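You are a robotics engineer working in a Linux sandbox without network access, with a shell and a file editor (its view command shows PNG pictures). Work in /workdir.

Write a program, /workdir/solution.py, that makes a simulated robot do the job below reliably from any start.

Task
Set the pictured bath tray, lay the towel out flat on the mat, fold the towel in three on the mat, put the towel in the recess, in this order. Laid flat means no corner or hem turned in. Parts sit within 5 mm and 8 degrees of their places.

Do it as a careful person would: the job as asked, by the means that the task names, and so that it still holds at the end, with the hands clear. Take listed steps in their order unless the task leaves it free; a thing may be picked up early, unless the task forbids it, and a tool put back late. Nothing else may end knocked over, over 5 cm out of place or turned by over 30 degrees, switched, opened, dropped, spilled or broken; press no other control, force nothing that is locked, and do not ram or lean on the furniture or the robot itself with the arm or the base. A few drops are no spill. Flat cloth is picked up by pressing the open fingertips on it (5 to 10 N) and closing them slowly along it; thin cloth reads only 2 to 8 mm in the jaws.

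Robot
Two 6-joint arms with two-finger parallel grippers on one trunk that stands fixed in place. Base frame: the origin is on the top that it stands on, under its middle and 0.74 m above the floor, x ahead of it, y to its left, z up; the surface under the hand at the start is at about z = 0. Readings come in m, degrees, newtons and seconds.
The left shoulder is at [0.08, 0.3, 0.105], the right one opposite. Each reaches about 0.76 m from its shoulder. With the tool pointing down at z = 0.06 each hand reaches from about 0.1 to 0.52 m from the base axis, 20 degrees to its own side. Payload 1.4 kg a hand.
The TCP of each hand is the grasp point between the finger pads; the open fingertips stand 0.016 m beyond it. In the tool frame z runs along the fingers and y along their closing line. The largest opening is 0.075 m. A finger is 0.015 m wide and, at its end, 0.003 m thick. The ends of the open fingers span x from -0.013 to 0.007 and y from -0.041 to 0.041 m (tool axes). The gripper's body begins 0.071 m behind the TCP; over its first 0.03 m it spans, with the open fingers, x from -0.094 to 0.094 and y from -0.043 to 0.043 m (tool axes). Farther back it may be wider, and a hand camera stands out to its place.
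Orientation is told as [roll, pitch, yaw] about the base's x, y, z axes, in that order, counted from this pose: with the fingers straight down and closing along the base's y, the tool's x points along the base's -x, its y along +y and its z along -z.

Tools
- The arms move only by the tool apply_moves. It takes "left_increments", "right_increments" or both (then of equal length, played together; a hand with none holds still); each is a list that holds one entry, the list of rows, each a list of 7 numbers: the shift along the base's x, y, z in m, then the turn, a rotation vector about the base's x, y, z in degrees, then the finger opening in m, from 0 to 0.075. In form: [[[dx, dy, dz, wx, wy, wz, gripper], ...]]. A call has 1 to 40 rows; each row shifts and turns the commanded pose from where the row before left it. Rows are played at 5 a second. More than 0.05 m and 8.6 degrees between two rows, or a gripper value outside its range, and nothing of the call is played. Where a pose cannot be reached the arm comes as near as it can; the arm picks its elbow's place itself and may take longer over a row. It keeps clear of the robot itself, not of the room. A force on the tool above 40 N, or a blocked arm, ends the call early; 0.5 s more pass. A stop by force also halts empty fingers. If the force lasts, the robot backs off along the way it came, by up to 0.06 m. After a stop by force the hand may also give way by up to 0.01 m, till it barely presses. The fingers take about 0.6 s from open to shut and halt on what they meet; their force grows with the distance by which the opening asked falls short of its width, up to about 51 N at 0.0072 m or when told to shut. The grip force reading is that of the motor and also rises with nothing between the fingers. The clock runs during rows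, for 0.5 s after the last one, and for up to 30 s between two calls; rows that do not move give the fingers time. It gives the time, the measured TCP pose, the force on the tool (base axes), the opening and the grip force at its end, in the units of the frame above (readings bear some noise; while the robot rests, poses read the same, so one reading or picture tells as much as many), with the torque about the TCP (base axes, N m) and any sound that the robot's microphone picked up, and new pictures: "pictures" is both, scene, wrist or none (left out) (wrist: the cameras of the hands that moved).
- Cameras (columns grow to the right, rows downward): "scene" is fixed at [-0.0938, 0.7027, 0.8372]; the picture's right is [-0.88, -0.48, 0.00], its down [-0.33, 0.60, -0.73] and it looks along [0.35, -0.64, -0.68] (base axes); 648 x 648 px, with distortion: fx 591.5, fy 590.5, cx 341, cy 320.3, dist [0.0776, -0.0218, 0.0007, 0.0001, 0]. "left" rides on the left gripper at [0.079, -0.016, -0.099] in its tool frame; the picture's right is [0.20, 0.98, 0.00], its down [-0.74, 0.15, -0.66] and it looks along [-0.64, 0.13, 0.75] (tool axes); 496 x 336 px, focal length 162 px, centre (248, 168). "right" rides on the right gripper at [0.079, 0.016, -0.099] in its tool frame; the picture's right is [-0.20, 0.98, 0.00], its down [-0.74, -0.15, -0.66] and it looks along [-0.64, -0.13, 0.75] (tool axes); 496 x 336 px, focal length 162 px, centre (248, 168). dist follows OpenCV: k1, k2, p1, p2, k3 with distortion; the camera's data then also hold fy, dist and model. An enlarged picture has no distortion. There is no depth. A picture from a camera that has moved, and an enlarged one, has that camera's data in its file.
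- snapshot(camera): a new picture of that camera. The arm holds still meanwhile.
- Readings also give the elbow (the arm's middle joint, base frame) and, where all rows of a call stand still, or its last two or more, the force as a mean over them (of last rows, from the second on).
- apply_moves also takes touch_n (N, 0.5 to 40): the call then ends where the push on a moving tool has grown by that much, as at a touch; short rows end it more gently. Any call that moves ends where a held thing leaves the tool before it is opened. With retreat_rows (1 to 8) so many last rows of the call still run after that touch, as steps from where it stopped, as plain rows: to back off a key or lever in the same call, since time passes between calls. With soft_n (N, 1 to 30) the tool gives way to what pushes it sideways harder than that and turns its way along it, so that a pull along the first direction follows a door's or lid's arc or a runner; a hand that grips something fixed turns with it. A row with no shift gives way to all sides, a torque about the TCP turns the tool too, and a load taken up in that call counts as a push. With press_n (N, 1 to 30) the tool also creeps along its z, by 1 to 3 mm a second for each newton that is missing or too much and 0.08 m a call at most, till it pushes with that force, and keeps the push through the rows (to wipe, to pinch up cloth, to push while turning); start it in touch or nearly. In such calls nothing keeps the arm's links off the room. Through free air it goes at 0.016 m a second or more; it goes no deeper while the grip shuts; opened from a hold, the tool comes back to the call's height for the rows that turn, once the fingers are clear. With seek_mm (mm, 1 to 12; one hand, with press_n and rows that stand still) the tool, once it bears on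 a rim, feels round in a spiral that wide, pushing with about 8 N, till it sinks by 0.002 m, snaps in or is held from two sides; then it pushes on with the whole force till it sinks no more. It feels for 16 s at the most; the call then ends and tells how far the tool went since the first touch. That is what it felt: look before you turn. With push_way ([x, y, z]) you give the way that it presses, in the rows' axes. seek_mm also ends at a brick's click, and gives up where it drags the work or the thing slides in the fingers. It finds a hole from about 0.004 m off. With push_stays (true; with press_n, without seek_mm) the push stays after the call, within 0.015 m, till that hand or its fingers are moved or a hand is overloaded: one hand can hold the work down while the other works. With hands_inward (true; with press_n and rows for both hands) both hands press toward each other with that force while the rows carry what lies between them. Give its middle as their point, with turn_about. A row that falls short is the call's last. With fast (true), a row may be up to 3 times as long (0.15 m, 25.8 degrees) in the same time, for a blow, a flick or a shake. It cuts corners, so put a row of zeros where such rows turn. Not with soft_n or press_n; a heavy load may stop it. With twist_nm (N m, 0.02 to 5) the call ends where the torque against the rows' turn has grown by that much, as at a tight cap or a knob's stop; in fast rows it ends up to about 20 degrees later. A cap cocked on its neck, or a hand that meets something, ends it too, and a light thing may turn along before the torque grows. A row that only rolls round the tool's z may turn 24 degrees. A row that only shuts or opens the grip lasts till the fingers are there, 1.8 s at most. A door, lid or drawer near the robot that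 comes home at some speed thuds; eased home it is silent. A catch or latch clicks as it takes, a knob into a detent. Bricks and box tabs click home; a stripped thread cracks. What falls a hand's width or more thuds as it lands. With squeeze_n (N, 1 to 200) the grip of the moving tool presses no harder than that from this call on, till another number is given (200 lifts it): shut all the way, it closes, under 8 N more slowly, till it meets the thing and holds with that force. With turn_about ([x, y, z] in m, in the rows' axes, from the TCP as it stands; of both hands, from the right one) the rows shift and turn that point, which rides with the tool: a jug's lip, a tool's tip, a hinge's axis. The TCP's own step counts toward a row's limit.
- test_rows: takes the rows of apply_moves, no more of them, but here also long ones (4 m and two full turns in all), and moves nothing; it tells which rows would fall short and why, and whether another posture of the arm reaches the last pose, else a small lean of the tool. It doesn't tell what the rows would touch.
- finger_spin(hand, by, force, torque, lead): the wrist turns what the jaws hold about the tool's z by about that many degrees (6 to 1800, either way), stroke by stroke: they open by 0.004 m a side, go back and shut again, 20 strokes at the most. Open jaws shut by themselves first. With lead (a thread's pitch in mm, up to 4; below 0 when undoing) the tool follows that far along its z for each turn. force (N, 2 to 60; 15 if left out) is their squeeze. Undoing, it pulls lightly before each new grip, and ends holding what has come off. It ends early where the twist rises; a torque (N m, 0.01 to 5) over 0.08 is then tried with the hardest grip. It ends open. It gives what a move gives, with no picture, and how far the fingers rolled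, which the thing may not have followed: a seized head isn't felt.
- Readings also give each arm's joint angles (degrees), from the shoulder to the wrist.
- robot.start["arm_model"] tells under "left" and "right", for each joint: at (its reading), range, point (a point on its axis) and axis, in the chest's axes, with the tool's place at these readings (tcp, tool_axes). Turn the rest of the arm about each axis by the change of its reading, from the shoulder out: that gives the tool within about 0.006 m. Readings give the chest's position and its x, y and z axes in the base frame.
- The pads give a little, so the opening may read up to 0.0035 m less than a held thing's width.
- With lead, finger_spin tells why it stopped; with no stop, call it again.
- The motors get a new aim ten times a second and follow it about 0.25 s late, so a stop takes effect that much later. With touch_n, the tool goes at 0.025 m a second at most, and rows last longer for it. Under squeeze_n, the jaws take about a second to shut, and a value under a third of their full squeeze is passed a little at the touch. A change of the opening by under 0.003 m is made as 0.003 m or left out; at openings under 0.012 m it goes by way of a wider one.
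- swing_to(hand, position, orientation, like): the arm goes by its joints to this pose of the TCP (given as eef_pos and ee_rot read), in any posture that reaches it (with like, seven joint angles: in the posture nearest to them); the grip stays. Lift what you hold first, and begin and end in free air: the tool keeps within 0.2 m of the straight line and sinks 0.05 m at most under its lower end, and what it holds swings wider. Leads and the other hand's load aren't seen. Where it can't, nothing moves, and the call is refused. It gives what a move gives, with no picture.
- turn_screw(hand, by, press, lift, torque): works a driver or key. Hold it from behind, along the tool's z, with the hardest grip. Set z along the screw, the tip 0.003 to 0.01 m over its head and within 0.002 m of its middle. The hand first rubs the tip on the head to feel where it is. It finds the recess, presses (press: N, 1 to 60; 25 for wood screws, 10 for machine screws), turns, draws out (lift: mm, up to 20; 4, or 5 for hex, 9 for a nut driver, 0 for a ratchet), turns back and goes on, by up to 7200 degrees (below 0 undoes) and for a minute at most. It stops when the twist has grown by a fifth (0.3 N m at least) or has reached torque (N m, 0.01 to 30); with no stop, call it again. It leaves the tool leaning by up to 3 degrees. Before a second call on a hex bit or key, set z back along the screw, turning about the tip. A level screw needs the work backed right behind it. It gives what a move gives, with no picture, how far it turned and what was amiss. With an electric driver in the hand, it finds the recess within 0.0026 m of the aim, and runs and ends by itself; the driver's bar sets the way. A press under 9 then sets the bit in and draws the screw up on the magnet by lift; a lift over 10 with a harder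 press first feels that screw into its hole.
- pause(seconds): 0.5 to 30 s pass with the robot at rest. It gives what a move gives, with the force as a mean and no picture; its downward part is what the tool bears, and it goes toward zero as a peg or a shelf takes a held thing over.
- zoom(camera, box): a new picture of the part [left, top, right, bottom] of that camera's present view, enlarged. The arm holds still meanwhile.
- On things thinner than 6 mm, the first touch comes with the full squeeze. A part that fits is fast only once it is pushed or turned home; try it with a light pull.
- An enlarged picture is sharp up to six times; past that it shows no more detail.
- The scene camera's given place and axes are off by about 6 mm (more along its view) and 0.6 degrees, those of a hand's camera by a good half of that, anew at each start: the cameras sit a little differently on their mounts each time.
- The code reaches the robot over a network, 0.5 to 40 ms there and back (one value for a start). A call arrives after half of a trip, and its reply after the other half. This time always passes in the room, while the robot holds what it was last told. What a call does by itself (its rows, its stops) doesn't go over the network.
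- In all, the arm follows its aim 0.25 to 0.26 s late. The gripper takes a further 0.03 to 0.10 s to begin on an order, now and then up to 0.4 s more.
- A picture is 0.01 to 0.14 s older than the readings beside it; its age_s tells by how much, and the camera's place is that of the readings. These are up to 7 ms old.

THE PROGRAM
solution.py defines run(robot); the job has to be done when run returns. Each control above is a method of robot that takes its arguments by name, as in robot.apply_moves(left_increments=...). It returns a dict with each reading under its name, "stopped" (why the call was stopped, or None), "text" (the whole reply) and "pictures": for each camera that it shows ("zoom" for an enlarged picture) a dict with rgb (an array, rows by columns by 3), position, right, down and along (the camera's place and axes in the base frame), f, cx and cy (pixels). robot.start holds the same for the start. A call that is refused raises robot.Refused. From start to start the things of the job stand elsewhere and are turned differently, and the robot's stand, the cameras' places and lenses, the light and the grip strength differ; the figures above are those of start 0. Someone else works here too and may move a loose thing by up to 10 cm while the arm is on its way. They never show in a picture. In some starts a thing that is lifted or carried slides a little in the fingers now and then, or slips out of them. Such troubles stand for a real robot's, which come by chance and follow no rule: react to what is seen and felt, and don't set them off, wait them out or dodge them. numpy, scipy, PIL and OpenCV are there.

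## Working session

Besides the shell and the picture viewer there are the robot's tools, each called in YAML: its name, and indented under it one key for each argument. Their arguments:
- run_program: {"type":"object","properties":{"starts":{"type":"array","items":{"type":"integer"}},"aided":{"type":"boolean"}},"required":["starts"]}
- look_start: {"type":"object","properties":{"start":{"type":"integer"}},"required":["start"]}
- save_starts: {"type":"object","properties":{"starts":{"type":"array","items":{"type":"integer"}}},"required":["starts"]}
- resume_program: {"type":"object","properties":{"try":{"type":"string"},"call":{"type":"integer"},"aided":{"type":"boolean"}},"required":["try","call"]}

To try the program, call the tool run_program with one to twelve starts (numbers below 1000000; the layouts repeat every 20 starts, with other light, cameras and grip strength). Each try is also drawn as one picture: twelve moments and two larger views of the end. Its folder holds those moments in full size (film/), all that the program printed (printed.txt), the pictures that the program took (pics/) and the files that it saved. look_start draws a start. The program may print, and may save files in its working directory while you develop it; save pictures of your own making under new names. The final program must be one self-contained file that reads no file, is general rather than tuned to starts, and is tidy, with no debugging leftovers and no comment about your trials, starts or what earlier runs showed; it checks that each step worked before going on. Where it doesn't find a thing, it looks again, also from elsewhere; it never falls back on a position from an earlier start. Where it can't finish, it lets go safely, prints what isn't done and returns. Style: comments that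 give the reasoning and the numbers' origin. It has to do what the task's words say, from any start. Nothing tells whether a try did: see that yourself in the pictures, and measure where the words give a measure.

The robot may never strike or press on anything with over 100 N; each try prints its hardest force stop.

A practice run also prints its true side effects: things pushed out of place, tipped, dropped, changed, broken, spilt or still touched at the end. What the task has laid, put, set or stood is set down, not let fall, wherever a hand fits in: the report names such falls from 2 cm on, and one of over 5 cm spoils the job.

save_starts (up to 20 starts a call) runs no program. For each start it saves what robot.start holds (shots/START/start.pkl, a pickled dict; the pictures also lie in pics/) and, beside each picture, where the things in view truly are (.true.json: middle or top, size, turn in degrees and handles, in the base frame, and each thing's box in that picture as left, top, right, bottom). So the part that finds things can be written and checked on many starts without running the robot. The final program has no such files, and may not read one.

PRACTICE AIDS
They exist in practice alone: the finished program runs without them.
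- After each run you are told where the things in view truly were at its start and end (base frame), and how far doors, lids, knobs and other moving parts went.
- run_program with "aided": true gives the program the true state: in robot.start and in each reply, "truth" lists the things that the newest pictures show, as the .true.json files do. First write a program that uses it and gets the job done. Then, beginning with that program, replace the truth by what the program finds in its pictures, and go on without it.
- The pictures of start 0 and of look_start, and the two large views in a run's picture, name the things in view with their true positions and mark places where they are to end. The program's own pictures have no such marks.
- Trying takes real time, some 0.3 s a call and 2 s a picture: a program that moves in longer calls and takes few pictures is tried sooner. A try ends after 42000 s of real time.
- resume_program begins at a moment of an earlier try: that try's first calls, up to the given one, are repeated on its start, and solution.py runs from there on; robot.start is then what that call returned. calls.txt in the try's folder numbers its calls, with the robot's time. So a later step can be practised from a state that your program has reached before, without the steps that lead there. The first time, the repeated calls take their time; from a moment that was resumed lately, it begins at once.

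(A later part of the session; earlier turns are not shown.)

run_program:
  starts: [0,1,2,3,4,5,6,7,8,9,10,11]
  aided: true

```text
start 0: the program ran to its end; ended at 1907 s after 1533 calls; force stops 1, the hardest at 40 N; side effects: none; picture: runs/012_start0/film.png
truly, at the start (base frame, m): bath oil bottle middle [0.486, -0.422, 0.044], turned 71.0 degrees; lotion bottle middle [0.479, -0.539, 0.044], turned 110.0 degrees; mouthwash bottle middle [0.41, -0.431, 0.044], turned 14.0 degrees; cotton bud tub middle [0.387, -0.51, 0.038], turned 107.0 degrees; tub lid middle [0.23, -0.553, 0.009], turned -86.0 degrees; soap dish middle [0.301, -0.441, 0.009], turned -3.0 degrees; soap bar middle [0.212, -0.411, 0.011], turned -128.0 degrees; towel middle [0.372, 0.429, 0.024], its own corners [[0.447, 0.475, 0.004], [0.431, 0.344, 0.003], [0.263, 0.344, 0.003], [0.409, 0.511, 0.007]], 26% lying open; mat top [0.36, 0.085, 0.0], turned -90.0 degrees; recess top [0.355, -0.186, 0.006], turned -90.0 degrees; shampoo miniature middle [0.339, -0.614, 0.039], turned -44.0 degrees; soap carton middle [0.22, -0.684, 0.01], turned -87.0 degrees; comb carton middle [0.284, -0.66, 0.009], turned -84.0 degrees; face wipes pack middle [0.23, -0.8, 0.009], turned -90.0 degrees; toothbrush carton middle [0.402, -0.702, 0.01], turned -75.0 degrees; toothbrush carton middle [0.358, -0.785, 0.01], turned -80.0 degrees
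truly, at the end (base frame, m): bath oil bottle middle [0.366, -0.306, 0.052], turned 82.0 degrees; lotion bottle middle [0.428, -0.307, 0.052], turned 143.0 degrees; mouthwash bottle middle [0.491, -0.306, 0.052], turned 16.0 degrees; cotton bud tub middle [0.297, -0.306, 0.05], turned 141.0 degrees; tub lid middle [0.297, -0.306, 0.087], turned -35.0 degrees; soap dish middle [0.222, -0.305, 0.026], turned -90.0 degrees; soap bar middle [0.223, -0.303, 0.039], turned -91.0 degrees; towel middle [0.417, 0.102, 0.003], its own corners [[0.61, 0.162, 0.003], [0.485, -0.097, 0.005], [0.229, 0.038, 0.003], [0.355, 0.305, 0.004]], 98% lying open; mat top [0.36, 0.085, 0.0], turned -90.0 degrees; recess top [0.355, -0.186, 0.006], turned -90.0 degrees; bath tray middle [0.355, -0.235, 0.012], turned -90.0 degrees; shampoo miniature middle [0.339, -0.614, 0.039], turned -44.0 degrees; bath tray leaflet middle [0.635, -0.2, 0.133], turned -90.0 degrees; comb carton middle [0.284, -0.66, 0.009], turned -84.0 degrees; face wipes pack middle [0.485, -0.632, 0.009], turned 0.0 degrees
truly, parts that move: light switch rocker turns from -7 (shut) to 7 (open) degrees: 7 at the start, 7 to 7 on the way, 7 at the end
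Trying again: the right arm has no clear way.
Trying again: the right arm has no clear way.
Trying again: the right arm has no clear way.
Trying again: the right arm has no clear way.
Trouble: the soap could not be put in its place.
Trying again: the right arm has no clear way.
Trying again: the right arm has no clear way.
Trying again: the right arm has no clear way.
Trying again: the soap is out of reach.
Trying again: the soap is out of reach.
Trouble: the soap could not be put in its place.
Trying again: the soap is out of reach.
Trying again: the soap is no longer where it was.
Trying again: the soap is out of reach.
Trying again: the soap is out of reach.
Trying again: the soap is out of reach.
Trying again: the soap is out of reach.
Trying again: the soap is out of reach.
Trying again: the soap is out of reach.
Trouble: the soap could not be put in its place.
Trying again: a move was cut short by the robot's guard.
Trouble: the towel could not be laid out flat.
Trying again: the soap is out of reach.
Trying again: the soap is out of reach.
Trying again: the soap is out of reach.
Trying again: the soap is out of reach.
Trying again: the soap is out of reach.
Trying again: the soap is out of reach.
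Trying again: the soap is out of reach.
Trying again: the soap is out of reach.
Trouble: the soap could not be put in its place.
Trying again: the soap is out of reach.
Trying again: the soap is out of reach.
Trying again: the soap is out of reach.
Trying again: the soap is out of reach.
Trying again: the soap is out of reach.
Trying again: the soap is out of reach.
Trying again: the soap is out of reach.
Trying again: the soap is out of reach.
Trouble: the soap could not be put in its place.
Trying again: the soap is out of reach.
Trying again: the soap is out of reach.
Trying again: the soap is no longer where it was.
Trying again: the soap is out of reach.
Trying again: the soap is out of reach.
Trying again: the soap is out of reach.
Trying again: the soap is out of reach.
Trying again: the soap is out of reach.
Trouble: the soap could not be put in its place.
Not done: the soap is not in its place; the towel does not lie folded in the recess.
1907

start 1: the program ran to its end; ended at 707 s after 617 calls; force stops 0; side effects: caddy shampoo tipped; caddy shampoo was pushed out of place; picture: runs/012_start1/film.png
truly, at the start (base frame, m): bath oil bottle middle [0.354, -0.358, 0.044], turned 57.0 degrees; lotion bottle middle [0.591, -0.419, 0.044], turned -64.0 degrees; mouthwash bottle middle [0.384, -0.487, 0.044], turned 164.0 degrees; cotton bud tub middle [0.447, -0.372, 0.038], turned 171.0 degrees; tub lid middle [0.179, -0.414, 0.009], turned -162.0 degrees; soap dish middle [0.271, -0.385, 0.009], turned 175.0 degrees; soap bar middle [0.32, -0.477, 0.011], turned -73.0 degrees; towel middle [0.35, 0.502, 0.019], its own corners [[0.442, 0.561, 0.003], [0.433, 0.423, 0.003], [0.281, 0.374, 0.003], [0.317, 0.636, 0.003]],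 36% lying open; recess top [0.305, -0.136, 0.006], turned -90.0 degrees; shampoo miniature middle [0.289, -0.564, 0.039], turned -44.0 degrees; comb carton middle [0.234, -0.61, 0.009], turned -84.0 degrees; soap carton middle [0.17, -0.634, 0.01], turned -87.0 degrees; toothbrush carton middle [0.352, -0.652, 0.01], turned -75.0 degrees; face wipes pack middle [0.435, -0.582, 0.009], turned 0.0 degrees; face wipes pack middle [0.18, -0.75, 0.009], turned -90.0 degrees; toothbrush carton middle [0.308, -0.735, 0.01], turned -80.0 degrees
truly, at the end (base frame, m): bath oil bottle middle [0.316, -0.258, 0.052], turned 75.0 degrees; lotion bottle middle [0.378, -0.256, 0.052], turned -69.0 degrees; mouthwash bottle middle [0.442, -0.258, 0.052], turned -169.0 degrees; cotton bud tub middle [0.246, -0.257, 0.05], turned -148.0 degrees; tub lid middle [0.247, -0.257, 0.087], turned -163.0 degrees; soap dish middle [0.172, -0.258, 0.026], turned -90.0 degrees; soap bar middle [0.172, -0.261, 0.039], turned 90.0 degrees; towel middle [0.35, 0.502, 0.019], its own corners [[0.442, 0.561, 0.003], [0.433, 0.423, 0.003], [0.281, 0.374, 0.003], [0.317, 0.636, 0.003]], 36% lying open; mat top [0.31, 0.135, 0.0], turned -90.0 degrees; bath tray middle [0.305, -0.185, 0.012], turned -90.0 degrees; shampoo miniature middle [0.289, -0.52, 0.013], turned 90.0 degrees; bath tray leaflet middle [0.595, -0.148, 0.133], turned -88.0 degrees; face wipes pack middle [0.435, -0.582, 0.009], turned 0.0 degrees; comb carton middle [0.234, -0.61, 0.009], turned -84.0 degrees; toothbrush carton middle [0.353, -0.656, 0.01], turned -75.0 degrees
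truly, parts that move: light switch rocker turns from -7 (shut) to 7 (open) degrees: 7 at the start, 7 to 7 on the way, 7 at the end
Trying again: the soap does not go into its place.
Trying again: no corner of the towel is in reach.
Trying again: no corner of the towel is in reach.
Trying again: no corner of the towel is in reach.
Trying again: no corner of the towel is in reach.
Trying again: no corner of the towel is in reach.
Trying again: no corner of the towel is in reach.
Trying again: no corner of the towel is in reach.
Trying again: no corner of the towel is in reach.
Trying again: no corner of the towel is in reach.
Trying again: no corner of the towel is in reach.
Trouble: the towel could not be laid out flat.
Not done: the towel does not lie folded in the recess.
707

start 2: the program ran to its end; ended at 1006 s after 755 calls; force stops 0; side effects: none; picture: runs/012_start2/film.png
truly, at the start (base frame, m): bath oil bottle middle [0.275, -0.555, 0.044], turned -115.0 degrees; lotion bottle middle [0.537, -0.455, 0.044], turned -139.0 degrees; mouthwash bottle middle [0.454, -0.454, 0.044], turned 95.0 degrees; cotton bud tub middle [0.39, -0.412, 0.038], turned -68.0 degrees; tub lid middle [0.064, -0.482, 0.009], turned 164.0 degrees; soap dish middle [0.601, -0.561, 0.009], turned -143.0 degrees; soap bar middle [0.218, -0.467, 0.011], turned -33.0 degrees; towel middle [0.402, 0.363, 0.023], its own corners [[0.483, 0.435, 0.003], [0.475, 0.297, 0.003], [0.342, 0.248, 0.003], [0.415, 0.455, 0.004]], 25% lying open; mat top [0.36, 0.085, 0.0], turned -90.0 degrees; recess top [0.355, -0.186, 0.006], turned -90.0 degrees; shampoo miniature middle [0.339, -0.614, 0.039], turned -44.0 degrees; comb carton middle [0.284, -0.66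, 0.009], turned -84.0 degrees; soap carton middle [0.22, -0.684, 0.01], turned -87.0 degrees; bath tray middle [0.355, -0.235, 0.012], turned -90.0 degrees; toothbrush carton middle [0.402, -0.702, 0.01], turned -75.0 degrees; face wipes pack middle [0.485, -0.632, 0.009], turned 0.0 degrees
truly, at the end (base frame, m): bath oil bottle middle [0.366, -0.306, 0.052], turned -68.0 degrees; lotion bottle middle [0.429, -0.307, 0.052], turned -117.0 degrees; mouthwash bottle middle [0.491, -0.306, 0.052], turned 122.0 degrees; cotton bud tub middle [0.298, -0.307, 0.05], turned -32.0 degrees; tub lid middle [0.298, -0.307, 0.087], turned -76.0 degrees; soap dish middle [0.22, -0.305, 0.026], turned 90.0 degrees; soap bar middle [0.221, -0.303, 0.039], turned -90.0 degrees; towel middle [0.347, 0.051, 0.006], its own corners [[0.308, 0.197, 0.013], [0.327, -0.086, 0.019], [0.256, -0.097, 0.003], [0.247, 0.196, 0.006]], 60% lying open; mat top [0.36, 0.085, 0.0], turned -90.0 degrees; recess top [0.355, -0.186, 0.006], turned -90.0 degrees; bath tray middle [0.355, -0.235, 0.012], turned -90.0 degrees; shampoo miniature middle [0.339, -0.614, 0.039], turned -44.0 degrees; bath tray leaflet middle [0.635, -0.2, 0.133], turned -90.0 degrees; comb carton middle [0.284, -0.66, 0.009], turned -84.0 degrees
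truly, parts that move: light switch rocker turns from -7 (shut) to 7 (open) degrees: 7 at the start, 7 to 7 on the way, 7 at the end
Trying again: the lid is no longer where it was.
Trying again: the right arm has no clear way.
Trying again: the fingers have no hold on the towel.
Trying again: a fold did not come out straight.
Trying again: a fold did not come out straight.
Trouble: the towel could not be folded and put into the recess.
Not done: the towel does not lie folded in the recess.
1006

start 3: the program ran to its end; ended at 1179 s after 769 calls; force stops 0; side effects: none; picture: runs/012_start3/film.png
truly, at the start (base frame, m): bath oil bottle middle [0.49, -0.45, 0.044], turned -169.0 degrees; lotion bottle middle [0.627, -0.465, 0.044], turned -156.0 degrees; mouthwash bottle middle [0.116, -0.522, 0.044], turned -79.0 degrees; cotton bud tub middle [0.194, -0.531, 0.038], turned 162.0 degrees; tub lid middle [0.394, -0.462, 0.009], turned 99.0 degrees; soap dish middle [0.308, -0.427, 0.009], turned -6.0 degrees; soap bar middle [0.208, -0.444, 0.011], turned 166.0 degrees; towel middle [0.345, 0.466, 0.018], its own corners [[0.457, 0.513, 0.003], [0.428, 0.39, 0.003], [0.256, 0.335, 0.003], [0.328, 0.598, 0.003]], 40% lying open; mat top [0.36, 0.085, 0.0], turned -90.0 degrees; recess top [0.355, -0.186, 0.006], turned -90.0 degrees; shampoo miniature middle [0.339, -0.614, 0.039], turned -44.0 degrees; comb carton middle [0.284, -0.66, 0.009], turned -84.0 degrees; soap carton middle [0.22, -0.684, 0.01], turned -87.0 degrees; bath tray middle [0.355, -0.235, 0.012], turned -90.0 degrees; toothbrush carton middle [0.402, -0.702, 0.01], turned -75.0 degrees; face wipes pack middle [0.485, -0.632, 0.009], turned 0.0 degrees
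truly, at the end (base frame, m): bath oil bottle middle [0.367, -0.306, 0.052], turned -144.0 degrees; lotion bottle middle [0.428, -0.306, 0.052], turned -176.0 degrees; mouthwash bottle middle [0.49, -0.306, 0.052], turned 12.0 degrees; cotton bud tub middle [0.296, -0.306, 0.05], turned -139.0 degrees; tub lid middle [0.296, -0.306, 0.087], turned 119.0 degrees; soap dish middle [0.219, -0.306, 0.026], turned 90.0 degrees; soap bar middle [0.218, -0.309, 0.039], turned -90.0 degrees; towel middle [0.345, 0.466, 0.018], its own corners [[0.457, 0.513, 0.003], [0.428, 0.39, 0.003], [0.256, 0.335, 0.003], [0.328, 0.598, 0.003]], 40% lying open; mat top [0.36, 0.085, 0.0], turned -90.0 degrees; recess top [0.355, -0.186, 0.006], turned -90.0 degrees; bath tray middle [0.355, -0.235, 0.012], turned -90.0 degrees; shampoo miniature middle [0.339, -0.614, 0.039], turned -44.0 degrees; bath tray leaflet middle [0.635, -0.2, 0.133], turned -90.0 degrees; comb carton middle [0.284, -0.66, 0.009], turned -84.0 degrees; face wipes pack middle [0.485, -0.632, 0.009], turned 0.0 degrees
truly, parts that move: light switch rocker turns from -7 (shut) to 7 (open) degrees: 7 at the start, 7 to 7 on the way, 7 at the end
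Trying again: the right arm has no clear way.
Trouble: the soap was not found.
Trouble: the soap was not found.
Trouble: the soap was not found.
Trying again: no corner of the towel is in reach.
Trying again: no corner of the towel is in reach.
Trying again: no corner of the towel is in reach.
Trying again: no corner of the towel is in reach.
Trying again: no corner of the towel is in reach.
Trying again: no corner of the towel is in reach.
Trying again: no corner of the towel is in reach.
Trying again: no corner of the towel is in reach.
Trying again: no corner of the towel is in reach.
Trying again: no corner of the towel is in reach.
Trouble: the towel could not be laid out flat.
Trying again: the soap is no longer where it was.
Trying again: the soap is out of reach.
Trying again: the soap is no longer where it was.
Trying again: the soap is out of reach.
Trying again: the soap is no longer where it was.
Trying again: the soap is out of reach.
Trouble: the soap was not found.
Trying again: the soap is out of reach.
Trying again: the soap is out of reach.
Trying again: the soap is out of reach.
Trying again: the soap is out of reach.
Trying again: the soap is no longer where it was.
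Trying again: the soap is out of reach.
Trying again: the soap is out of reach.
Trying again: the soap is no longer where it was.
Trouble: the soap could not be put in its place.
Trying again: the soap is out of reach.
Trying again: the soap is out of reach.
Trying again: the soap is out of reach.
Trying again: the soap is out of reach.
Trying again: the soap is out of reach.
Trying again: the soap is out of reach.
Trying again: the soap is out of reach.
Trying again: the soap is out of reach.
Trouble: the soap could not be put in its place.
Not done: the soap is not in its place; the towel does not lie folded in the recess.
1179

start 4: the program ran to its end; ended at 688 s after 480 calls; force stops 0; side effects: none; picture: runs/012_start4/film.png
truly, at the start (base frame, m): bath oil bottle middle [0.265, -0.532, 0.044], turned 68.0 degrees; lotion bottle middle [0.465, -0.569, 0.044], turned 18.0 degrees; mouthwash bottle middle [0.61, -0.457, 0.044], turned 179.0 degrees; cotton bud tub middle [0.494, -0.483, 0.038], turned -7.0 degrees; tub lid middle [0.342, -0.533, 0.009], turned 148.0 degrees; soap dish middle [0.34, -0.425, 0.009], turned 19.0 degrees; soap bar middle [0.24, -0.448, 0.011], turned 133.0 degrees; towel middle [0.426, 0.434, 0.016], its own corners [[0.538, 0.444, 0.003], [0.481, 0.326, 0.003], [0.316, 0.347, 0.003], [0.408, 0.581, 0.003]], 42% lying open; mat top [0.36, 0.085, 0.0], turned -90.0 degrees; recess top [0.355, -0.186, 0.006], turned -90.0 degrees; shampoo miniature middle [0.339, -0.614, 0.039], turned -44.0 degrees; comb carton middle [0.284, -0.66, 0.009], turned -84.0 degrees; soap carton middle [0.22, -0.684, 0.01], turned -87.0 degrees; bath tray middle [0.355, -0.235, 0.012], turned -90.0 degrees; toothbrush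 carton middle [0.402, -0.702, 0.01], turned -75.0 degrees; face wipes pack middle [0.485, -0.632, 0.009], turned 0.0 degrees
truly, at the end (base frame, m): bath oil bottle middle [0.366, -0.306, 0.052], turned 114.0 degrees; lotion bottle middle [0.429, -0.307, 0.052], turned 103.0 degrees; mouthwash bottle middle [0.492, -0.306, 0.052], turned -168.0 degrees; cotton bud tub middle [0.297, -0.308, 0.05], turned 16.0 degrees; tub lid middle [0.297, -0.308, 0.087], turned 113.0 degrees; soap dish middle [0.222, -0.307, 0.026], turned -90.0 degrees; soap bar middle [0.22, -0.305, 0.039], turned 89.0 degrees; towel middle [0.365, -0.193, 0.015], its own corners [[0.505, -0.15, 0.015], [0.217, -0.159, 0.019], [0.226, -0.223, 0.029], [0.506, -0.213, 0.032]], 37% lying open; mat top [0.36, 0.085, 0.0], turned -90.0 degrees; recess top [0.355, -0.186, 0.006], turned -90.0 degrees; bath tray middle [0.355, -0.235, 0.012], turned -90.0 degrees; shampoo miniature middle [0.339, -0.614, 0.039], turned -44.0 degrees; bath tray leaflet middle [0.637, -0.197, 0.133], turned -90.0 degrees; comb carton middle [0.284, -0.66, 0.009], turned -84.0 degrees
truly, parts that move: light switch rocker turns from -7 (shut) to 7 (open) degrees: 7 at the start, 7 to 7 on the way, 7 at the end
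Trying again: the right arm has no clear way.
The tray is set and the folded towel lies in its recess.
688

start 5: the program ran to its end; ended at 4864 s after 3986 calls; force stops 10, the hardest at 49 N; side effects: none; picture: runs/012_start5/film.png
truly, at the start (base frame, m): bath oil bottle middle [0.273, -0.487, 0.044], turned 130.0 degrees; lotion bottle middle [0.5, -0.556, 0.044], turned 78.0 degrees; mouthwash bottle middle [0.329, -0.446, 0.044], turned 24.0 degrees; cotton bud tub middle [0.297, -0.554, 0.038], turned 79.0 degrees; tub lid middle [0.166, -0.52, 0.009], turned 162.0 degrees; soap dish middle [0.422, -0.479, 0.009], turned 112.0 degrees; soap bar middle [0.24, -0.41, 0.011], turned 92.0 degrees; towel middle [0.473, 0.364, 0.024], its own corners [[0.559, 0.435, 0.003], [0.565, 0.324, 0.003], [0.464, 0.245, 0.01], [0.448, 0.457, 0.003]], 26% lying open; mat top [0.36, 0.085, 0.0], turned -90.0 degrees; recess top [0.355, -0.186, 0.006], turned -90.0 degrees; soap carton middle [0.22, -0.684, 0.01], turned -87.0 degrees; comb carton middle [0.284, -0.66, 0.009], turned -84.0 degrees; shampoo miniature middle [0.339, -0.614, 0.039], turned -44.0 degrees; face wipes pack middle [0.23, -0.8, 0.009], turned -90.0 degrees; toothbrush carton middle [0.402, -0.702, 0.01], turned -75.0 degrees; toothbrush carton middle [0.358, -0.785, 0.01], turned -80.0 degrees
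truly, at the end (base frame, m): 
truly, parts that move: light switch rocker turns from -7 (shut) to 7 (open) degrees: 7 at the start, 7 to 7 on the way, 7 at the end
ts place.
Trying again: the soap does not go into its place.
Trying again: the soap does not go into its place.
Trying again: the soap cannot be brought to its place as it is held.
Trouble: the tub was not found.
Trouble: the lid has no tub to go on.
Trying again: a move was stopped in row 2 (right hand): the force on the tool passed its limit at 44 N (the readings are from after the stop); the commanded pose is now the measured one.
Trying again: a move was stopped in row 2 (right hand): the force on the tool passed its limit at 49 N (the readings are from after the stop); the commanded pose is now the measured one.
Trying again: a move was stopped in row 4 (right hand): the held thing left the tool; the commanded pose is now the measured one.
Trying again: a move was stopped in row 2 (right hand): the force on the tool passed its limit at 45 N (the readings are from after the stop); the commanded pose is now the measured one.
Trying again: the dish cannot be brought to its place as it is held.
Trying again: a move was stopped in row 3 (right hand): the force on the tool passed its limit at 46 N (the readings are from after the stop); the commanded pose is now the measured one.
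Trying again: the fingers missed the dish.
Trying again: the dish is no longer where it was.
Trouble: the dish could not be put in its place.
Trying again: the lotion is out of reach.
Trouble: the lotion was not found.
Trying again: the bath oil does not go into its place.
Trying again: the bath oil does not go into its place.
Trying again: the bath oil is out of reach.
Trying again: the bath oil is out of reach.
Trying again: the bath oil is out of reach.
Trying again: the bath oil is out of reach.
Trying again: the bath oil is out of reach.
Trying again: the bath oil is out of reach.
Trouble: the bath oil could not be put in its place.
Trouble: the tub was not found.
Trouble: the lid has no tub to go on.
Trying again: the fingers missed the dish.
Trying again: the dish is out of reach.
Trying again: the dish is out of reach.
Trying again: the dish is out of reach.
Trying again: the dish is out of reach.
Trying again: the dish is out of reach.
Trying again: the dish is out of reach.
Trying again: the dish is out of reach.
Trouble: the dish could not be put in its place.
Not done: the lotion is not in its place; the bath oil is not in its place; the tub is not in its place; the lid is not in its place; the dish is not in its place; the towel does not lie folded in the recess.
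4864

start 6: the program ran to its end; ended at 2212 s after 1471 calls; force stops 2, the hardest at 45 N; side effects: none; picture: runs/012_start6/film.png
truly, at the start (base frame, m): bath oil bottle middle [0.28, -0.549, 0.044], turned -137.0 degrees; lotion bottle middle [0.644, -0.483, 0.044], turned -55.0 degrees; mouthwash bottle middle [0.104, -0.517, 0.044], turned 13.0 degrees; cotton bud tub middle [0.496, -0.438, 0.038], turned -152.0 degrees; tub lid middle [0.362, -0.542, 0.009], turned 125.0 degrees; soap dish middle [0.284, -0.425, 0.009], turned -72.0 degrees; soap bar middle [0.133, -0.581, 0.011], turned -14.0 degrees; towel middle [0.433, 0.442, 0.02], its own corners [[0.53, 0.502, 0.003], [0.497, 0.379, 0.003], [0.433, 0.298, 0.026], [0.422, 0.555, 0.003]], 31% lying open; mat top [0.36, 0.085, 0.0], turned -90.0 degrees; recess top [0.355, -0.186, 0.006], turned -90.0 degrees; shampoo miniature middle [0.339, -0.614, 0.039], turned -44.0 degrees; comb carton middle [0.284, -0.66, 0.009], turned -84.0 degrees; soap carton middle [0.22, -0.684, 0.01], turned -87.0 degrees; toothbrush carton middle [0.402, -0.702, 0.01], turned -75.0 degrees; bath tray middle [0.355, -0.235, 0.012], turned -90.0 degrees; face wipes pack middle [0.485, -0.632, 0.009], turned 0.0 degrees
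truly, at the end (base frame, m): bath oil bottle middle [0.371, -0.313, 0.052], turned -89.0 degrees; lotion bottle middle [0.433, -0.312, 0.052], turned -75.0 degrees; mouthwash bottle middle [0.495, -0.311, 0.052], turned 122.0 degrees; cotton bud tub middle [0.301, -0.314, 0.05], turned -135.0 degrees; tub lid middle [0.301, -0.314, 0.087], turned 90.0 degrees; soap dish middle [0.224, -0.312, 0.026], turned -90.0 degrees; soap bar middle [0.223, -0.314, 0.039], turned 91.0 degrees; towel middle [0.433, 0.442, 0.02], its own corners [[0.53, 0.502, 0.003], [0.497, 0.379, 0.003], [0.433, 0.298, 0.026], [0.422, 0.555, 0.003]], 31% lying open; mat top [0.36, 0.085, 0.0], turned -90.0 degrees; recess top [0.359, -0.191, 0.006], turned -90.0 degrees; bath tray middle [0.36, -0.24, 0.012], turned -90.0 degrees; shampoo miniature middle [0.339, -0.614, 0.039], turned -44.0 degrees; bath tray leaflet middle [0.635, -0.2, 0.133], turned -90.0 degrees; comb carton middle [0.284, -0.66, 0.009], turned -84.0 degrees
truly, parts that move: light switch rocker turns from -7 (shut) to 7 (open) degrees: 7 at the start, 7 to 7 on the way, 7 at the end
it at 45 N (the readings are from after the stop); the commanded pose is now the measured one.
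Trying again: the fingers missed the dish.
Trying again: the fingers missed the dish.
Trying again: the fingers missed the dish.
Trying again: the fingers missed the dish.
Trouble: the dish could not be put in its place.
Trouble: the soap has no dish to go on.
Trying again: a move was stopped in row 2 (right hand): the force on the tool passed its limit at 41 N (the readings are from after the stop); the commanded pose is now the measured one.
Trying again: the fingers missed the dish.
Trying again: the fingers missed the dish.
Trying again: the fingers missed the dish.
Trying again: the fingers missed the dish.
Trying again: the fingers missed the dish.
Trying again: the fingers missed the dish.
Trying again: the dish does not go into its place.
Trouble: the dish could not be put in its place.
Trouble: the soap has no dish to go on.
Trouble: the tub was not found.
Trying again: the dish is out of reach.
Trying again: the fingers missed the dish.
Trying again: the fingers missed the dish.
Trying again: the fingers missed the dish.
Trying again: the fingers missed the dish.
Trying again: the fingers missed the dish.
Trying again: the fingers missed the dish.
Trying again: the fingers missed the dish.
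Trouble: the dish could not be put in its place.
Trouble: the soap has no dish to go on.
Trouble: the left camera does not recognise tray or mat.
Trouble: the left camera does not recognise tray or mat.
Trying again: no corner of the towel is in reach.
Trying again: no corner of the towel is in reach.
Trying again: no corner of the towel is in reach.
Trying again: no corner of the towel is in reach.
Trying again: no corner of the towel is in reach.
Trying again: no corner of the towel is in reach.
Trying again: no corner of the towel is in reach.
Trying again: no corner of the towel is in reach.
Trying again: no corner of the towel is in reach.
Trying again: no corner of the towel is in reach.
Trouble: the towel could not be laid out flat.
Trouble: the mouthwash was not found.
Trouble: the tub was not found.
Trying again: the dish is out of reach.
Trying again: the fingers missed the dish.
Trying again: a move was stopped in row 4 (right hand): the held thing left the tool; the commanded pose is now the measured one.
Trouble: the tub was not found.
Trouble: the tub was not found.
Not done: the tub is not in its place; the towel does not lie folded in the recess.
2212

start 7: the program ran to its end; ended at 1103 s after 794 calls; force stops 0; side effects: none; picture: runs/012_start7/film.png
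truly, at the start (base frame, m): bath oil bottle middle [0.614, -0.495, 0.044], turned -116.0 degrees; lotion bottle middle [0.507, -0.466, 0.044], turned -119.0 degrees; mouthwash bottle middle [0.435, -0.552, 0.044], turned -141.0 degrees; cotton bud tub middle [0.443, -0.446, 0.038], turned 39.0 degrees; tub lid middle [0.193, -0.412, 0.009], turned 137.0 degrees; soap dish middle [0.333, -0.47, 0.009], turned -20.0 degrees; soap bar middle [0.054, -0.497, 0.011], turned 79.0 degrees; towel middle [0.396, 0.475, 0.018], its own corners [[0.495, 0.538, 0.003], [0.487, 0.408, 0.003], [0.322, 0.353, 0.003], [0.339, 0.603, 0.003]], 39% lying open; mat top [0.36, 0.085, 0.0], turned -90.0 degrees; recess top [0.355, -0.186, 0.006], turned -90.0 degrees; shampoo miniature middle [0.339, -0.614, 0.039], turned -44.0 degrees; comb carton middle [0.284, -0.66, 0.009], turned -84.0 degrees; soap carton middle [0.22, -0.684, 0.01], turned -87.0 degrees; bath tray middle [0.355, -0.235, 0.012], turned -90.0 degrees; toothbrush carton middle [0.402, -0.702, 0.01], turned -75.0 degrees; face wipes pack middle [0.485, -0.632, 0.009], turned 0.0 degrees
truly, at the end (base frame, m): bath oil bottle middle [0.366, -0.307, 0.052], turned -95.0 degrees; lotion bottle middle [0.429, -0.306, 0.052], turned -93.0 degrees; mouthwash bottle middle [0.492, -0.306, 0.052], turned -103.0 degrees; cotton bud tub middle [0.296, -0.306, 0.05], turned 62.0 degrees; tub lid middle [0.296, -0.306, 0.087], turned -151.0 degrees; soap dish middle [0.219, -0.307, 0.026], turned 91.0 degrees; soap bar middle [0.218, -0.308, 0.039], turned -90.0 degrees; towel middle [0.385, 0.058, 0.003], its own corners [[0.237, 0.203, 0.003], [0.526, 0.209, 0.004], [0.537, -0.075, 0.003], [0.249, -0.095, 0.003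]], 99% lying open; mat top [0.36, 0.085, 0.0], turned -90.0 degrees; recess top [0.356, -0.185, 0.006], turned -90.0 degrees; bath tray middle [0.356, -0.234, 0.012], turned -90.0 degrees; shampoo miniature middle [0.339, -0.614, 0.039], turned -44.0 degrees; bath tray leaflet middle [0.635, -0.2, 0.133], turned -90.0 degrees; comb carton middle [0.284, -0.66, 0.009], turned -84.0 degrees
truly, parts that move: light switch rocker turns from -7 (shut) to 7 (open) degrees: 7 at the start, 7 to 7 on the way, 7 at the end
Trying again: the dish is out of reach.
Trying again: the dish is out of reach.
Trying again: the dish is out of reach.
Trying again: the dish is out of reach.
Trying again: the dish is out of reach.
Trying again: the dish is out of reach.
Trying again: the dish is out of reach.
Trouble: the dish could not be put in its place.
Trouble: the soap has no dish to go on.
Trying again: the dish is out of reach.
Trying again: the dish is out of reach.
Trying again: the dish is out of reach.
Trying again: the dish is out of reach.
Trying again: the dish is out of reach.
Trying again: the dish is out of reach.
Trying again: the dish is out of reach.
Trying again: the dish is out of reach.
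Trouble: the dish could not be put in its place.
Trouble: the soap has no dish to go on.
Trying again: the dish is out of reach.
Trying again: the dish is out of reach.
Trying again: the dish is out of reach.
Trying again: the dish is out of reach.
Trying again: the dish is out of reach.
Trying again: the dish is out of reach.
Trying again: the dish is out of reach.
Trying again: the dish is out of reach.
Trouble: the dish could not be put in its place.
Trouble: the soap has no dish to go on.
Trying again: the hem to be towed is out of reach.
Trying again: the hem to be towed is out of reach.
Trying again: the hem to be towed is out of reach.
Trying again: the hem to be towed is out of reach.
Trying again: the hem to be towed is out of reach.
Trying again: the hem to be towed is out of reach.
Trouble: the towel could not be laid out flat.
Trying again: the dish is out of reach.
Trying again: the dish is out of reach.
Trying again: the dish is out of reach.
Trying again: the dish is out of reach.
Trying again: the dish is out of reach.
Trying again: the dish is out of reach.
Trying again: the dish is out of reach.
Trying again: the dish is out of reach.
Trouble: the dish could not be put in its place.
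Trouble: the soap has no dish to go on.
Not done: the towel does not lie folded in the recess.
1103

start 8: the program ran to its end; ended at 2501 s after 1710 calls; force stops 0; side effects: none; picture: runs/012_start8/film.png
truly, at the start (base frame, m): bath oil bottle middle [0.193, -0.521, 0.044], turned -51.0 degrees; lotion bottle middle [0.48, -0.536, 0.044], turned 116.0 degrees; mouthwash bottle middle [0.284, -0.456, 0.044], turned -152.0 degrees; cotton bud tub middle [0.57, -0.47, 0.038], turned -131.0 degrees; tub lid middle [0.38, -0.482, 0.009], turned -2.0 degrees; soap dish middle [0.425, -0.414, 0.009], turned 179.0 degrees; soap bar middle [0.224, -0.44, 0.011], turned -103.0 degrees; towel middle [0.403, 0.432, 0.018], its own corners [[0.505, 0.491, 0.003], [0.483, 0.357, 0.003], [0.325, 0.304, 0.003], [0.373, 0.562, 0.004]], 36% lying open; mat top [0.36, 0.085, 0.0], turned -90.0 degrees; recess top [0.355, -0.186, 0.006], turned -90.0 degrees; shampoo miniature middle [0.339, -0.614, 0.039], turned -44.0 degrees; comb carton middle [0.284, -0.66, 0.009], turned -84.0 degrees; soap carton middle [0.22, -0.684, 0.01], turned -87.0 degrees; bath tray middle [0.355, -0.235, 0.012], turned -90.0 degrees; toothbrush carton middle [0.402, -0.702, 0.01], turned -75.0 degrees; face wipes pack middle [0.485, -0.632, 0.009], turned 0.0 degrees
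truly, at the end (base frame, m): bath oil bottle middle [0.37, -0.305, 0.052], turned 8.0 degrees; lotion bottle middle [0.434, -0.306, 0.052], turned 148.0 degrees; mouthwash bottle middle [0.495, -0.305, 0.052], turned -114.0 degrees; cotton bud tub middle [0.331, -0.329, 0.044], turned -138.0 degrees; tub lid middle [0.355, -0.356, 0.044], turned 42.0 degrees; soap dish middle [0.225, -0.305, 0.026], turned -90.0 degrees; soap bar middle [0.223, -0.303, 0.039], turned -90.0 degrees; towel middle [0.403, 0.432, 0.018], its own corners [[0.505, 0.491, 0.003], [0.483, 0.357, 0.003], [0.325, 0.304, 0.003], [0.373, 0.562, 0.004]], 36% lying open; mat top [0.36, 0.085, 0.0], turned -90.0 degrees; recess top [0.359, -0.185, 0.006], turned -90.0 degrees; bath tray middle [0.359, -0.234, 0.012], turned -90.0 degrees; shampoo miniature middle [0.339, -0.614, 0.039], turned -44.0 degrees; bath tray leaflet middle [0.635, -0.2, 0.133], turned -90.0 degrees; comb carton middle [0.284, -0.66, 0.009], turned -84.0 degrees; face wipes pack middle [0.485, -0.632, 0.009], turned 0.0 degrees
truly, parts that move: light switch rocker turns from -7 (shut) to 7 (open) degrees: 7 at the start, 7 to 7 on the way, 7 at the end
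ight hand): the held thing left the tool; the commanded pose is now the measured one.
Trying again: the dish cannot be brought to its place as it is held.
Trouble: the soap could not be put in its place.
Trying again: no corner of the towel is in reach.
Trying again: no corner of the towel is in reach.
Trying again: no corner of the towel is in reach.
Trying again: no corner of the towel is in reach.
Trying again: no corner of the towel is in reach.
Trying again: no corner of the towel is in reach.
Trying again: no corner of the towel is in reach.
Trying again: no corner of the towel is in reach.
Trying again: no corner of the towel is in reach.
Trying again: no corner of the towel is in reach.
Trouble: the towel could not be laid out flat.
Trouble: the tub was not found.
Trouble: the lid has no tub to go on.
Trying again: the soap is out of reach.
Trying again: the soap is no longer where it was.
Trying again: the soap is out of reach.
Trying again: the soap is out of reach.
Trying again: the soap is out of reach.
Trying again: the soap is out of reach.
Trying again: the soap is out of reach.
Trying again: the soap is no longer where it was.
Trouble: the soap could not be put in its place.
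Trouble: the tub was not found.
Trouble: the lid has no tub to go on.
Trying again: the soap is out of reach.
Trying again: the soap is out of reach.
Trying again: the soap is no longer where it was.
Trying again: the soap is out of reach.
Trying again: the soap is out of reach.
Trying again: the soap is out of reach.
Trying again: the soap is no longer where it was.
Trying again: the soap is out of reach.
Trouble: the soap could not be put in its place.
Trying again: the tub is out of reach.
Trying again: the tub is out of reach.
Trying again: the tub is out of reach.
Trying again: the tub is out of reach.
Trying again: the tub is out of reach.
Trying again: the tub is out of reach.
Trouble: the tub was not found.
Trouble: the lid has no tub to go on.
Trying again: the soap is out of reach.
Trying again: the soap is out of reach.
Trying again: the soap is out of reach.
Trying again: the soap is no longer where it was.
Trying again: the soap is out of reach.
Trying again: the soap is out of reach.
Trying again: the soap is out of reach.
Trying again: the soap is out of reach.
Trouble: the soap could not be put in its place.
Not done: the tub is not in its place; the lid is not in its place; the soap is not in its place; the towel does not lie folded in the recess.
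2501

start 9: the program ran to its end; ended at 1981 s after 1384 calls; force stops 0; side effects: none; picture: runs/012_start9/film.png
truly, at the start (base frame, m): bath oil bottle middle [0.433, -0.308, 0.044], turned -37.0 degrees; lotion bottle middle [0.212, -0.326, 0.044], turned 40.0 degrees; mouthwash bottle middle [0.556, -0.356, 0.044], turned -9.0 degrees; cotton bud tub middle [0.47, -0.418, 0.038], turned 97.0 degrees; tub lid middle [0.27, -0.412, 0.009], turned 128.0 degrees; soap dish middle [0.33, -0.327, 0.009], turned -5.0 degrees; soap bar middle [0.152, -0.485, 0.011], turned -11.0 degrees; towel middle [0.473, 0.549, 0.022], its own corners [[0.579, 0.553, 0.003], [0.5, 0.461, 0.003], [0.394, 0.44, 0.015], [0.516, 0.637, 0.003]], 26% lying open; mat top [0.36, 0.185, 0.0], turned -90.0 degrees; recess top [0.355, -0.086, 0.006], turned -90.0 degrees; shampoo miniature middle [0.339, -0.514, 0.039], turned -44.0 degrees; comb carton middle [0.284, -0.56, 0.009], turned -84.0 degrees; soap carton middle [0.22, -0.584, 0.01], turned -87.0 degrees; toothbrush carton middle [0.402, -0.602, 0.01], turned -75.0 degrees; face wipes pack middle [0.485, -0.532, 0.009], turned 0.0 degrees; toothbrush carton middle [0.358, -0.685, 0.01], turned -80.0 degrees
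truly, at the end (base frame, m): bath oil bottle middle [0.366, -0.207, 0.052], turned -32.0 degrees; lotion bottle middle [0.428, -0.207, 0.052], turned 86.0 degrees; mouthwash bottle middle [0.49, -0.207, 0.052], turned 21.0 degrees; cotton bud tub middle [0.298, -0.207, 0.05], turned 117.0 degrees; tub lid middle [0.299, -0.207, 0.087], turned 178.0 degrees; soap dish middle [0.221, -0.209, 0.026], turned 90.0 degrees; soap bar middle [0.222, -0.21, 0.039], turned 89.0 degrees; towel middle [0.473, 0.549, 0.022], its own corners [[0.579, 0.553, 0.003], [0.5, 0.461, 0.003], [0.394, 0.44, 0.015], [0.516, 0.637, 0.003]], 26% lying open; recess top [0.355, -0.086, 0.006], turned -90.0 degrees; bath tray middle [0.355, -0.135, 0.012], turned -90.0 degrees; shampoo miniature middle [0.339, -0.514, 0.039], turned -44.0 degrees; comb carton middle [0.284, -0.56, 0.009], turned -84.0 degrees; soap carton middle [0.22, -0.584, 0.01], turned -87.0 degrees; face wipes pack middle [0.485, -0.532, 0.009], turned 0.0 degrees; toothbrush carton middle [0.402, -0.602, 0.01], turned -75.0 degrees; bath tray leaflet middle [0.635, -0.1, 0.133], turned -90.0 degrees
truly, parts that move: light switch rocker turns from -7 (shut) to 7 (open) degrees: 7 at the start, 7 to 7 on the way, 7 at the end
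Trying again: a move was stopped in row 4 (right hand): the held thing left the tool; the commanded pose is now the measured one.
Trying again: the mouthwash is no longer where it was.
Trouble: the soap could not be put in its place.
Trying again: the soap has slipped out of the fingers.
Trying again: the soap is out of reach.
Trouble: the soap was not found.
Trying again: the soap is out of reach.
Trying again: the soap is out of reach.
Trying again: the soap is out of reach.
Trying again: the soap is out of reach.
Trying again: the soap is out of reach.
Trying again: the soap is out of reach.
Trying again: the soap is no longer where it was.
Trouble: the soap was not found.
Trying again: no corner of the towel is in reach.
Trying again: no corner of the towel is in reach.
Trying again: no corner of the towel is in reach.
Trying again: no corner of the towel is in reach.
Trying again: no corner of the towel is in reach.
Trying again: no corner of the towel is in reach.
Trying again: no corner of the towel is in reach.
Trying again: no corner of the towel is in reach.
Trying again: no corner of the towel is in reach.
Trying again: no corner of the towel is in reach.
Trouble: the towel could not be laid out flat.
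Trouble: the tub was not found.
Trying again: the soap is out of reach.
Trying again: the soap is no longer where it was.
Trying again: the soap is out of reach.
Trying again: the soap is out of reach.
Trying again: the soap is out of reach.
Trying again: the soap is out of reach.
Trying again: the soap is out of reach.
Trying again: the soap is out of reach.
Trouble: the soap could not be put in its place.
Trying again: the soap is out of reach.
Trying again: the soap is out of reach.
Trying again: the soap is out of reach.
Trying again: the soap is out of reach.
Trying again: the soap is out of reach.
Trying again: the soap is out of reach.
Trying again: the soap is out of reach.
Trying again: the soap is out of reach.
Trouble: the soap could not be put in its place.
Trouble: the tub was not found.
Trying again: the soap is no longer where it was.
Trying again: the soap is out of reach.
Trying again: the soap is out of reach.
Trying again: the soap is out of reach.
Trying again: the soap is out of reach.
Trying again: the fingers missed the soap.
Trouble: the soap was not found.
Not done: the tub is not in its place; the soap is not in its place; the towel does not lie folded in the recess.
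1981

start 10: the program ran to its end; ended at 1383 s after 1029 calls; force stops 1, the hardest at 40 N; side effects: caddy shampoo tipped; caddy shampoo was pushed out of place; picture: runs/012_start10/film.png
truly, at the start (base frame, m): bath oil bottle middle [0.466, -0.536, 0.044], turned -151.0 degrees; lotion bottle middle [0.286, -0.406, 0.044], turned 89.0 degrees; mouthwash bottle middle [0.415, -0.42, 0.044], turned -81.0 degrees; cotton bud tub middle [0.389, -0.515, 0.038], turned -40.0 degrees; tub lid middle [0.303, -0.473, 0.009], turned -128.0 degrees; soap dish middle [0.551, -0.483, 0.009], turned 53.0 degrees; soap bar middle [0.213, -0.479, 0.011], turned -152.0 degrees; towel middle [0.353, 0.34, 0.023], its own corners [[0.427, 0.411, 0.003], [0.426, 0.273, 0.003], [0.291, 0.228, 0.003], [0.326, 0.461, 0.015]], 24% lying open; mat top [0.36, 0.085, 0.0], turned -90.0 degrees; recess top [0.355, -0.186, 0.006], turned -90.0 degrees; shampoo miniature middle [0.339, -0.614, 0.039], turned -44.0 degrees; soap carton middle [0.22, -0.684, 0.01], turned -87.0 degrees; comb carton middle [0.284, -0.66, 0.009], turned -84.0 degrees; face wipes pack middle [0.23, -0.8, 0.009], turned -90.0 degrees; toothbrush carton middle [0.402, -0.702, 0.01], turned -75.0 degrees; bath tray middle [0.355, -0.235, 0.012], turned -90.0 degrees
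truly, at the end (base frame, m): bath oil bottle middle [0.367, -0.306, 0.052], turned -119.0 degrees; lotion bottle middle [0.428, -0.307, 0.052], turned 107.0 degrees; mouthwash bottle middle [0.491, -0.306, 0.052], turned -63.0 degrees; cotton bud tub middle [0.297, -0.307, 0.05], turned -8.0 degrees; tub lid middle [0.296, -0.307, 0.087], turned -97.0 degrees; soap dish middle [0.219, -0.308, 0.026], turned 90.0 degrees; soap bar middle [0.218, -0.31, 0.039], turned -90.0 degrees; towel middle [0.35, -0.191, 0.015], its own corners [[0.488, -0.152, 0.015], [0.202, -0.162, 0.018], [0.218, -0.235, 0.028], [0.496, -0.194, 0.036]], 37% lying open; mat top [0.36, 0.085, 0.0], turned -90.0 degrees; recess top [0.356, -0.186, 0.006], turned -90.0 degrees; bath tray middle [0.356, -0.235, 0.012], turned -90.0 degrees; bath tray leaflet middle [0.635, -0.2, 0.133], turned -90.0 degrees; shampoo miniature middle [0.368, -0.641, 0.013], turned 32.0 degrees; comb carton middle [0.284, -0.66, 0.009], turned -84.0 degrees; face wipes pack middle [0.484, -0.632, 0.009], turned -3.0 degrees; soap carton middle [0.22, -0.684, 0.01], turned -87.0 degrees
truly, parts that move: light switch rocker turns from -7 (shut) to 7 (open) degrees: 7 at the start, 7 to 7 on the way, 7 at the end
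Trying again: the right arm has no clear way.
Trying again: a move was stopped in row 4 (right hand): the force on the tool passed its limit at 40 N (the readings are from after the stop); the commanded pose is now the measured one.
Trying again: the soap is out of reach.
Trying again: the soap is out of reach.
Trying again: the soap is out of reach.
Trying again: the soap is out of reach.
Trying again: the soap is out of reach.
Trouble: the soap could not be put in its place.
Trying again: the soap is out of reach.
Trying again: the soap is out of reach.
Trying again: the soap is out of reach.
Trying again: the soap is out of reach.
Trying again: the soap is out of reach.
Trying again: the soap is out of reach.
Trying again: the soap is out of reach.
Trying again: the soap is out of reach.
Trouble: the soap could not be put in its place.
Trying again: the soap is out of reach.
Trying again: the soap is out of reach.
Trying again: the soap is out of reach.
Trying again: the soap is out of reach.
Trying again: the soap is out of reach.
Trying again: the soap is out of reach.
Trying again: the soap is out of reach.
Trying again: the soap is out of reach.
Trouble: the soap could not be put in its place.
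Trying again: a fold did not come out straight.
Trying again: the soap is out of reach.
Trying again: the soap is out of reach.
Trying again: the soap is out of reach.
Trying again: the soap is out of reach.
Trying again: the soap is out of reach.
Trying again: the soap is out of reach.
Trying again: the soap is out of reach.
Trying again: the soap is out of reach.
Trouble: the soap could not be put in its place.
Trying again: the soap is out of reach.
Trying again: the soap is out of reach.
Trying again: the soap is out of reach.
Trying again: the soap is out of reach.
Trying again: the soap is out of reach.
Trying again: the soap is out of reach.
Trying again: the soap is out of reach.
Trying again: the soap is out of reach.
Trouble: the soap could not be put in its place.
Trying again: the soap is out of reach.
Trying again: the soap is out of reach.
Trying again: the soap is out of reach.
Trying again: the soap is out of reach.
Trying again: the soap is out of reach.
Trying again: the soap is out of reach.
Trying again: the soap is out of reach.
Trying again: the soap is out of reach.
Trouble: the soap could not be put in its place.
Not done: the soap is not in its place.
1383

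start 11: the program ran to its end; ended at 1718 s after 1087 calls; force stops 0; side effects: none; picture: runs/012_start11/film.png
truly, at the start (base frame, m): bath oil bottle middle [0.463, -0.45, 0.044], turned -81.0 degrees; lotion bottle middle [0.648, -0.463, 0.044], turned 20.0 degrees; mouthwash bottle middle [0.342, -0.411, 0.044], turned 135.0 degrees; cotton bud tub middle [0.442, -0.514, 0.038], turned -151.0 degrees; tub lid middle [0.107, -0.478, 0.009], turned -172.0 degrees; soap dish middle [0.215, -0.416, 0.009], turned -163.0 degrees; soap bar middle [0.316, -0.488, 0.011], turned 150.0 degrees; towel middle [0.394, 0.435, 0.017], its own corners [[0.519, 0.463, 0.003], [0.472, 0.355, 0.003], [0.308, 0.306, 0.003], [0.377, 0.567, 0.003]], 39% lying open; mat top [0.36, 0.085, 0.0], turned -90.0 degrees; recess top [0.355, -0.186, 0.006], turned -90.0 degrees; shampoo miniature middle [0.339, -0.614, 0.039], turned -44.0 degrees; comb carton middle [0.284, -0.66, 0.009], turned -84.0 degrees; soap carton middle [0.22, -0.684, 0.01], turned -87.0 degrees; bath tray middle [0.355, -0.235, 0.012], turned -90.0 degrees; toothbrush carton middle [0.402, -0.702, 0.01], turned -75.0 degrees; face wipes pack middle [0.485, -0.632, 0.009], turned 0.0 degrees
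truly, at the end (base frame, m): bath oil bottle middle [0.366, -0.306, 0.052], turned -127.0 degrees; lotion bottle middle [0.428, -0.307, 0.052], turned 12.0 degrees; mouthwash bottle middle [0.49, -0.306, 0.052], turned 161.0 degrees; cotton bud tub middle [0.296, -0.307, 0.05], turned -129.0 degrees; tub lid middle [0.296, -0.307, 0.087], turned -76.0 degrees; soap dish middle [0.215, -0.416, 0.009], turned -163.0 degrees; soap bar middle [0.316, -0.488, 0.011], turned 150.0 degrees; towel middle [0.383, 0.07, 0.004], its own corners [[0.514, -0.081, 0.004], [0.236, -0.074, 0.004], [0.251, 0.22, 0.003], [0.474, 0.194, 0.003]], 94% lying open; mat top [0.36, 0.085, 0.0], turned -90.0 degrees; recess top [0.355, -0.186, 0.006], turned -90.0 degrees; bath tray middle [0.355, -0.235, 0.012], turned -90.0 degrees; shampoo miniature middle [0.339, -0.614, 0.039], turned -44.0 degrees; bath tray leaflet middle [0.636, -0.197, 0.133], turned -90.0 degrees; comb carton middle [0.284, -0.66, 0.009], turned -84.0 degrees
truly, parts that move: light switch rocker turns from -7 (shut) to 7 (open) degrees: 7 at the start, 7 to 7 on the way, 7 at the end
t's guard.
Trouble: the dish could not be put in its place.
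Trouble: the soap has no dish to go on.
Trying again: a move was cut short by the robot's guard.
Trying again: a move was cut short by the robot's guard.
Trying again: a move was cut short by the robot's guard.
Trying again: a move was cut short by the robot's guard.
Trying again: a move was cut short by the robot's guard.
Trying again: a move was cut short by the robot's guard.
Trying again: a move was cut short by the robot's guard.
Trying again: a move was cut short by the robot's guard.
Trouble: the dish could not be put in its place.
Trouble: the soap has no dish to go on.
Trying again: the fingers have no hold on the towel.
Trouble: the towel could not be laid out flat.
Trying again: a move was cut short by the robot's guard.
Trying again: a move was cut short by the robot's guard.
Trying again: a move was cut short by the robot's guard.
Trying again: a move was cut short by the robot's guard.
Trying again: a move was cut short by the robot's guard.
Trying again: a move was cut short by the robot's guard.
Trying again: a move was cut short by the robot's guard.
Trying again: a move was cut short by the robot's guard.
Trouble: the dish could not be put in its place.
Trouble: the soap has no dish to go on.
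Trying again: a move was cut short by the robot's guard.
Trying again: a move was cut short by the robot's guard.
Trying again: a move was cut short by the robot's guard.
Trying again: a move was cut short by the robot's guard.
Trying again: a move was cut short by the robot's guard.
Trying again: a move was cut short by the robot's guard.
Trying again: a move was cut short by the robot's guard.
Trying again: a move was cut short by the robot's guard.
Trouble: the dish could not be put in its place.
Trouble: the soap has no dish to go on.
Trying again: a move was cut short by the robot's guard.
Trying again: a move was cut short by the robot's guard.
Trying again: a move was cut short by the robot's guard.
Trying again: a move was cut short by the robot's guard.
Trying again: a move was cut short by the robot's guard.
Trying again: a move was cut short by the robot's guard.
Trying again: a move was cut short by the robot's guard.
Trying again: a move was cut short by the robot's guard.
Trouble: the dish could not be put in its place.
Trouble: the soap has no dish to go on.
Not done: the dish is not in its place; the soap is not in its place; the towel does not lie folded in the recess.
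1718
```

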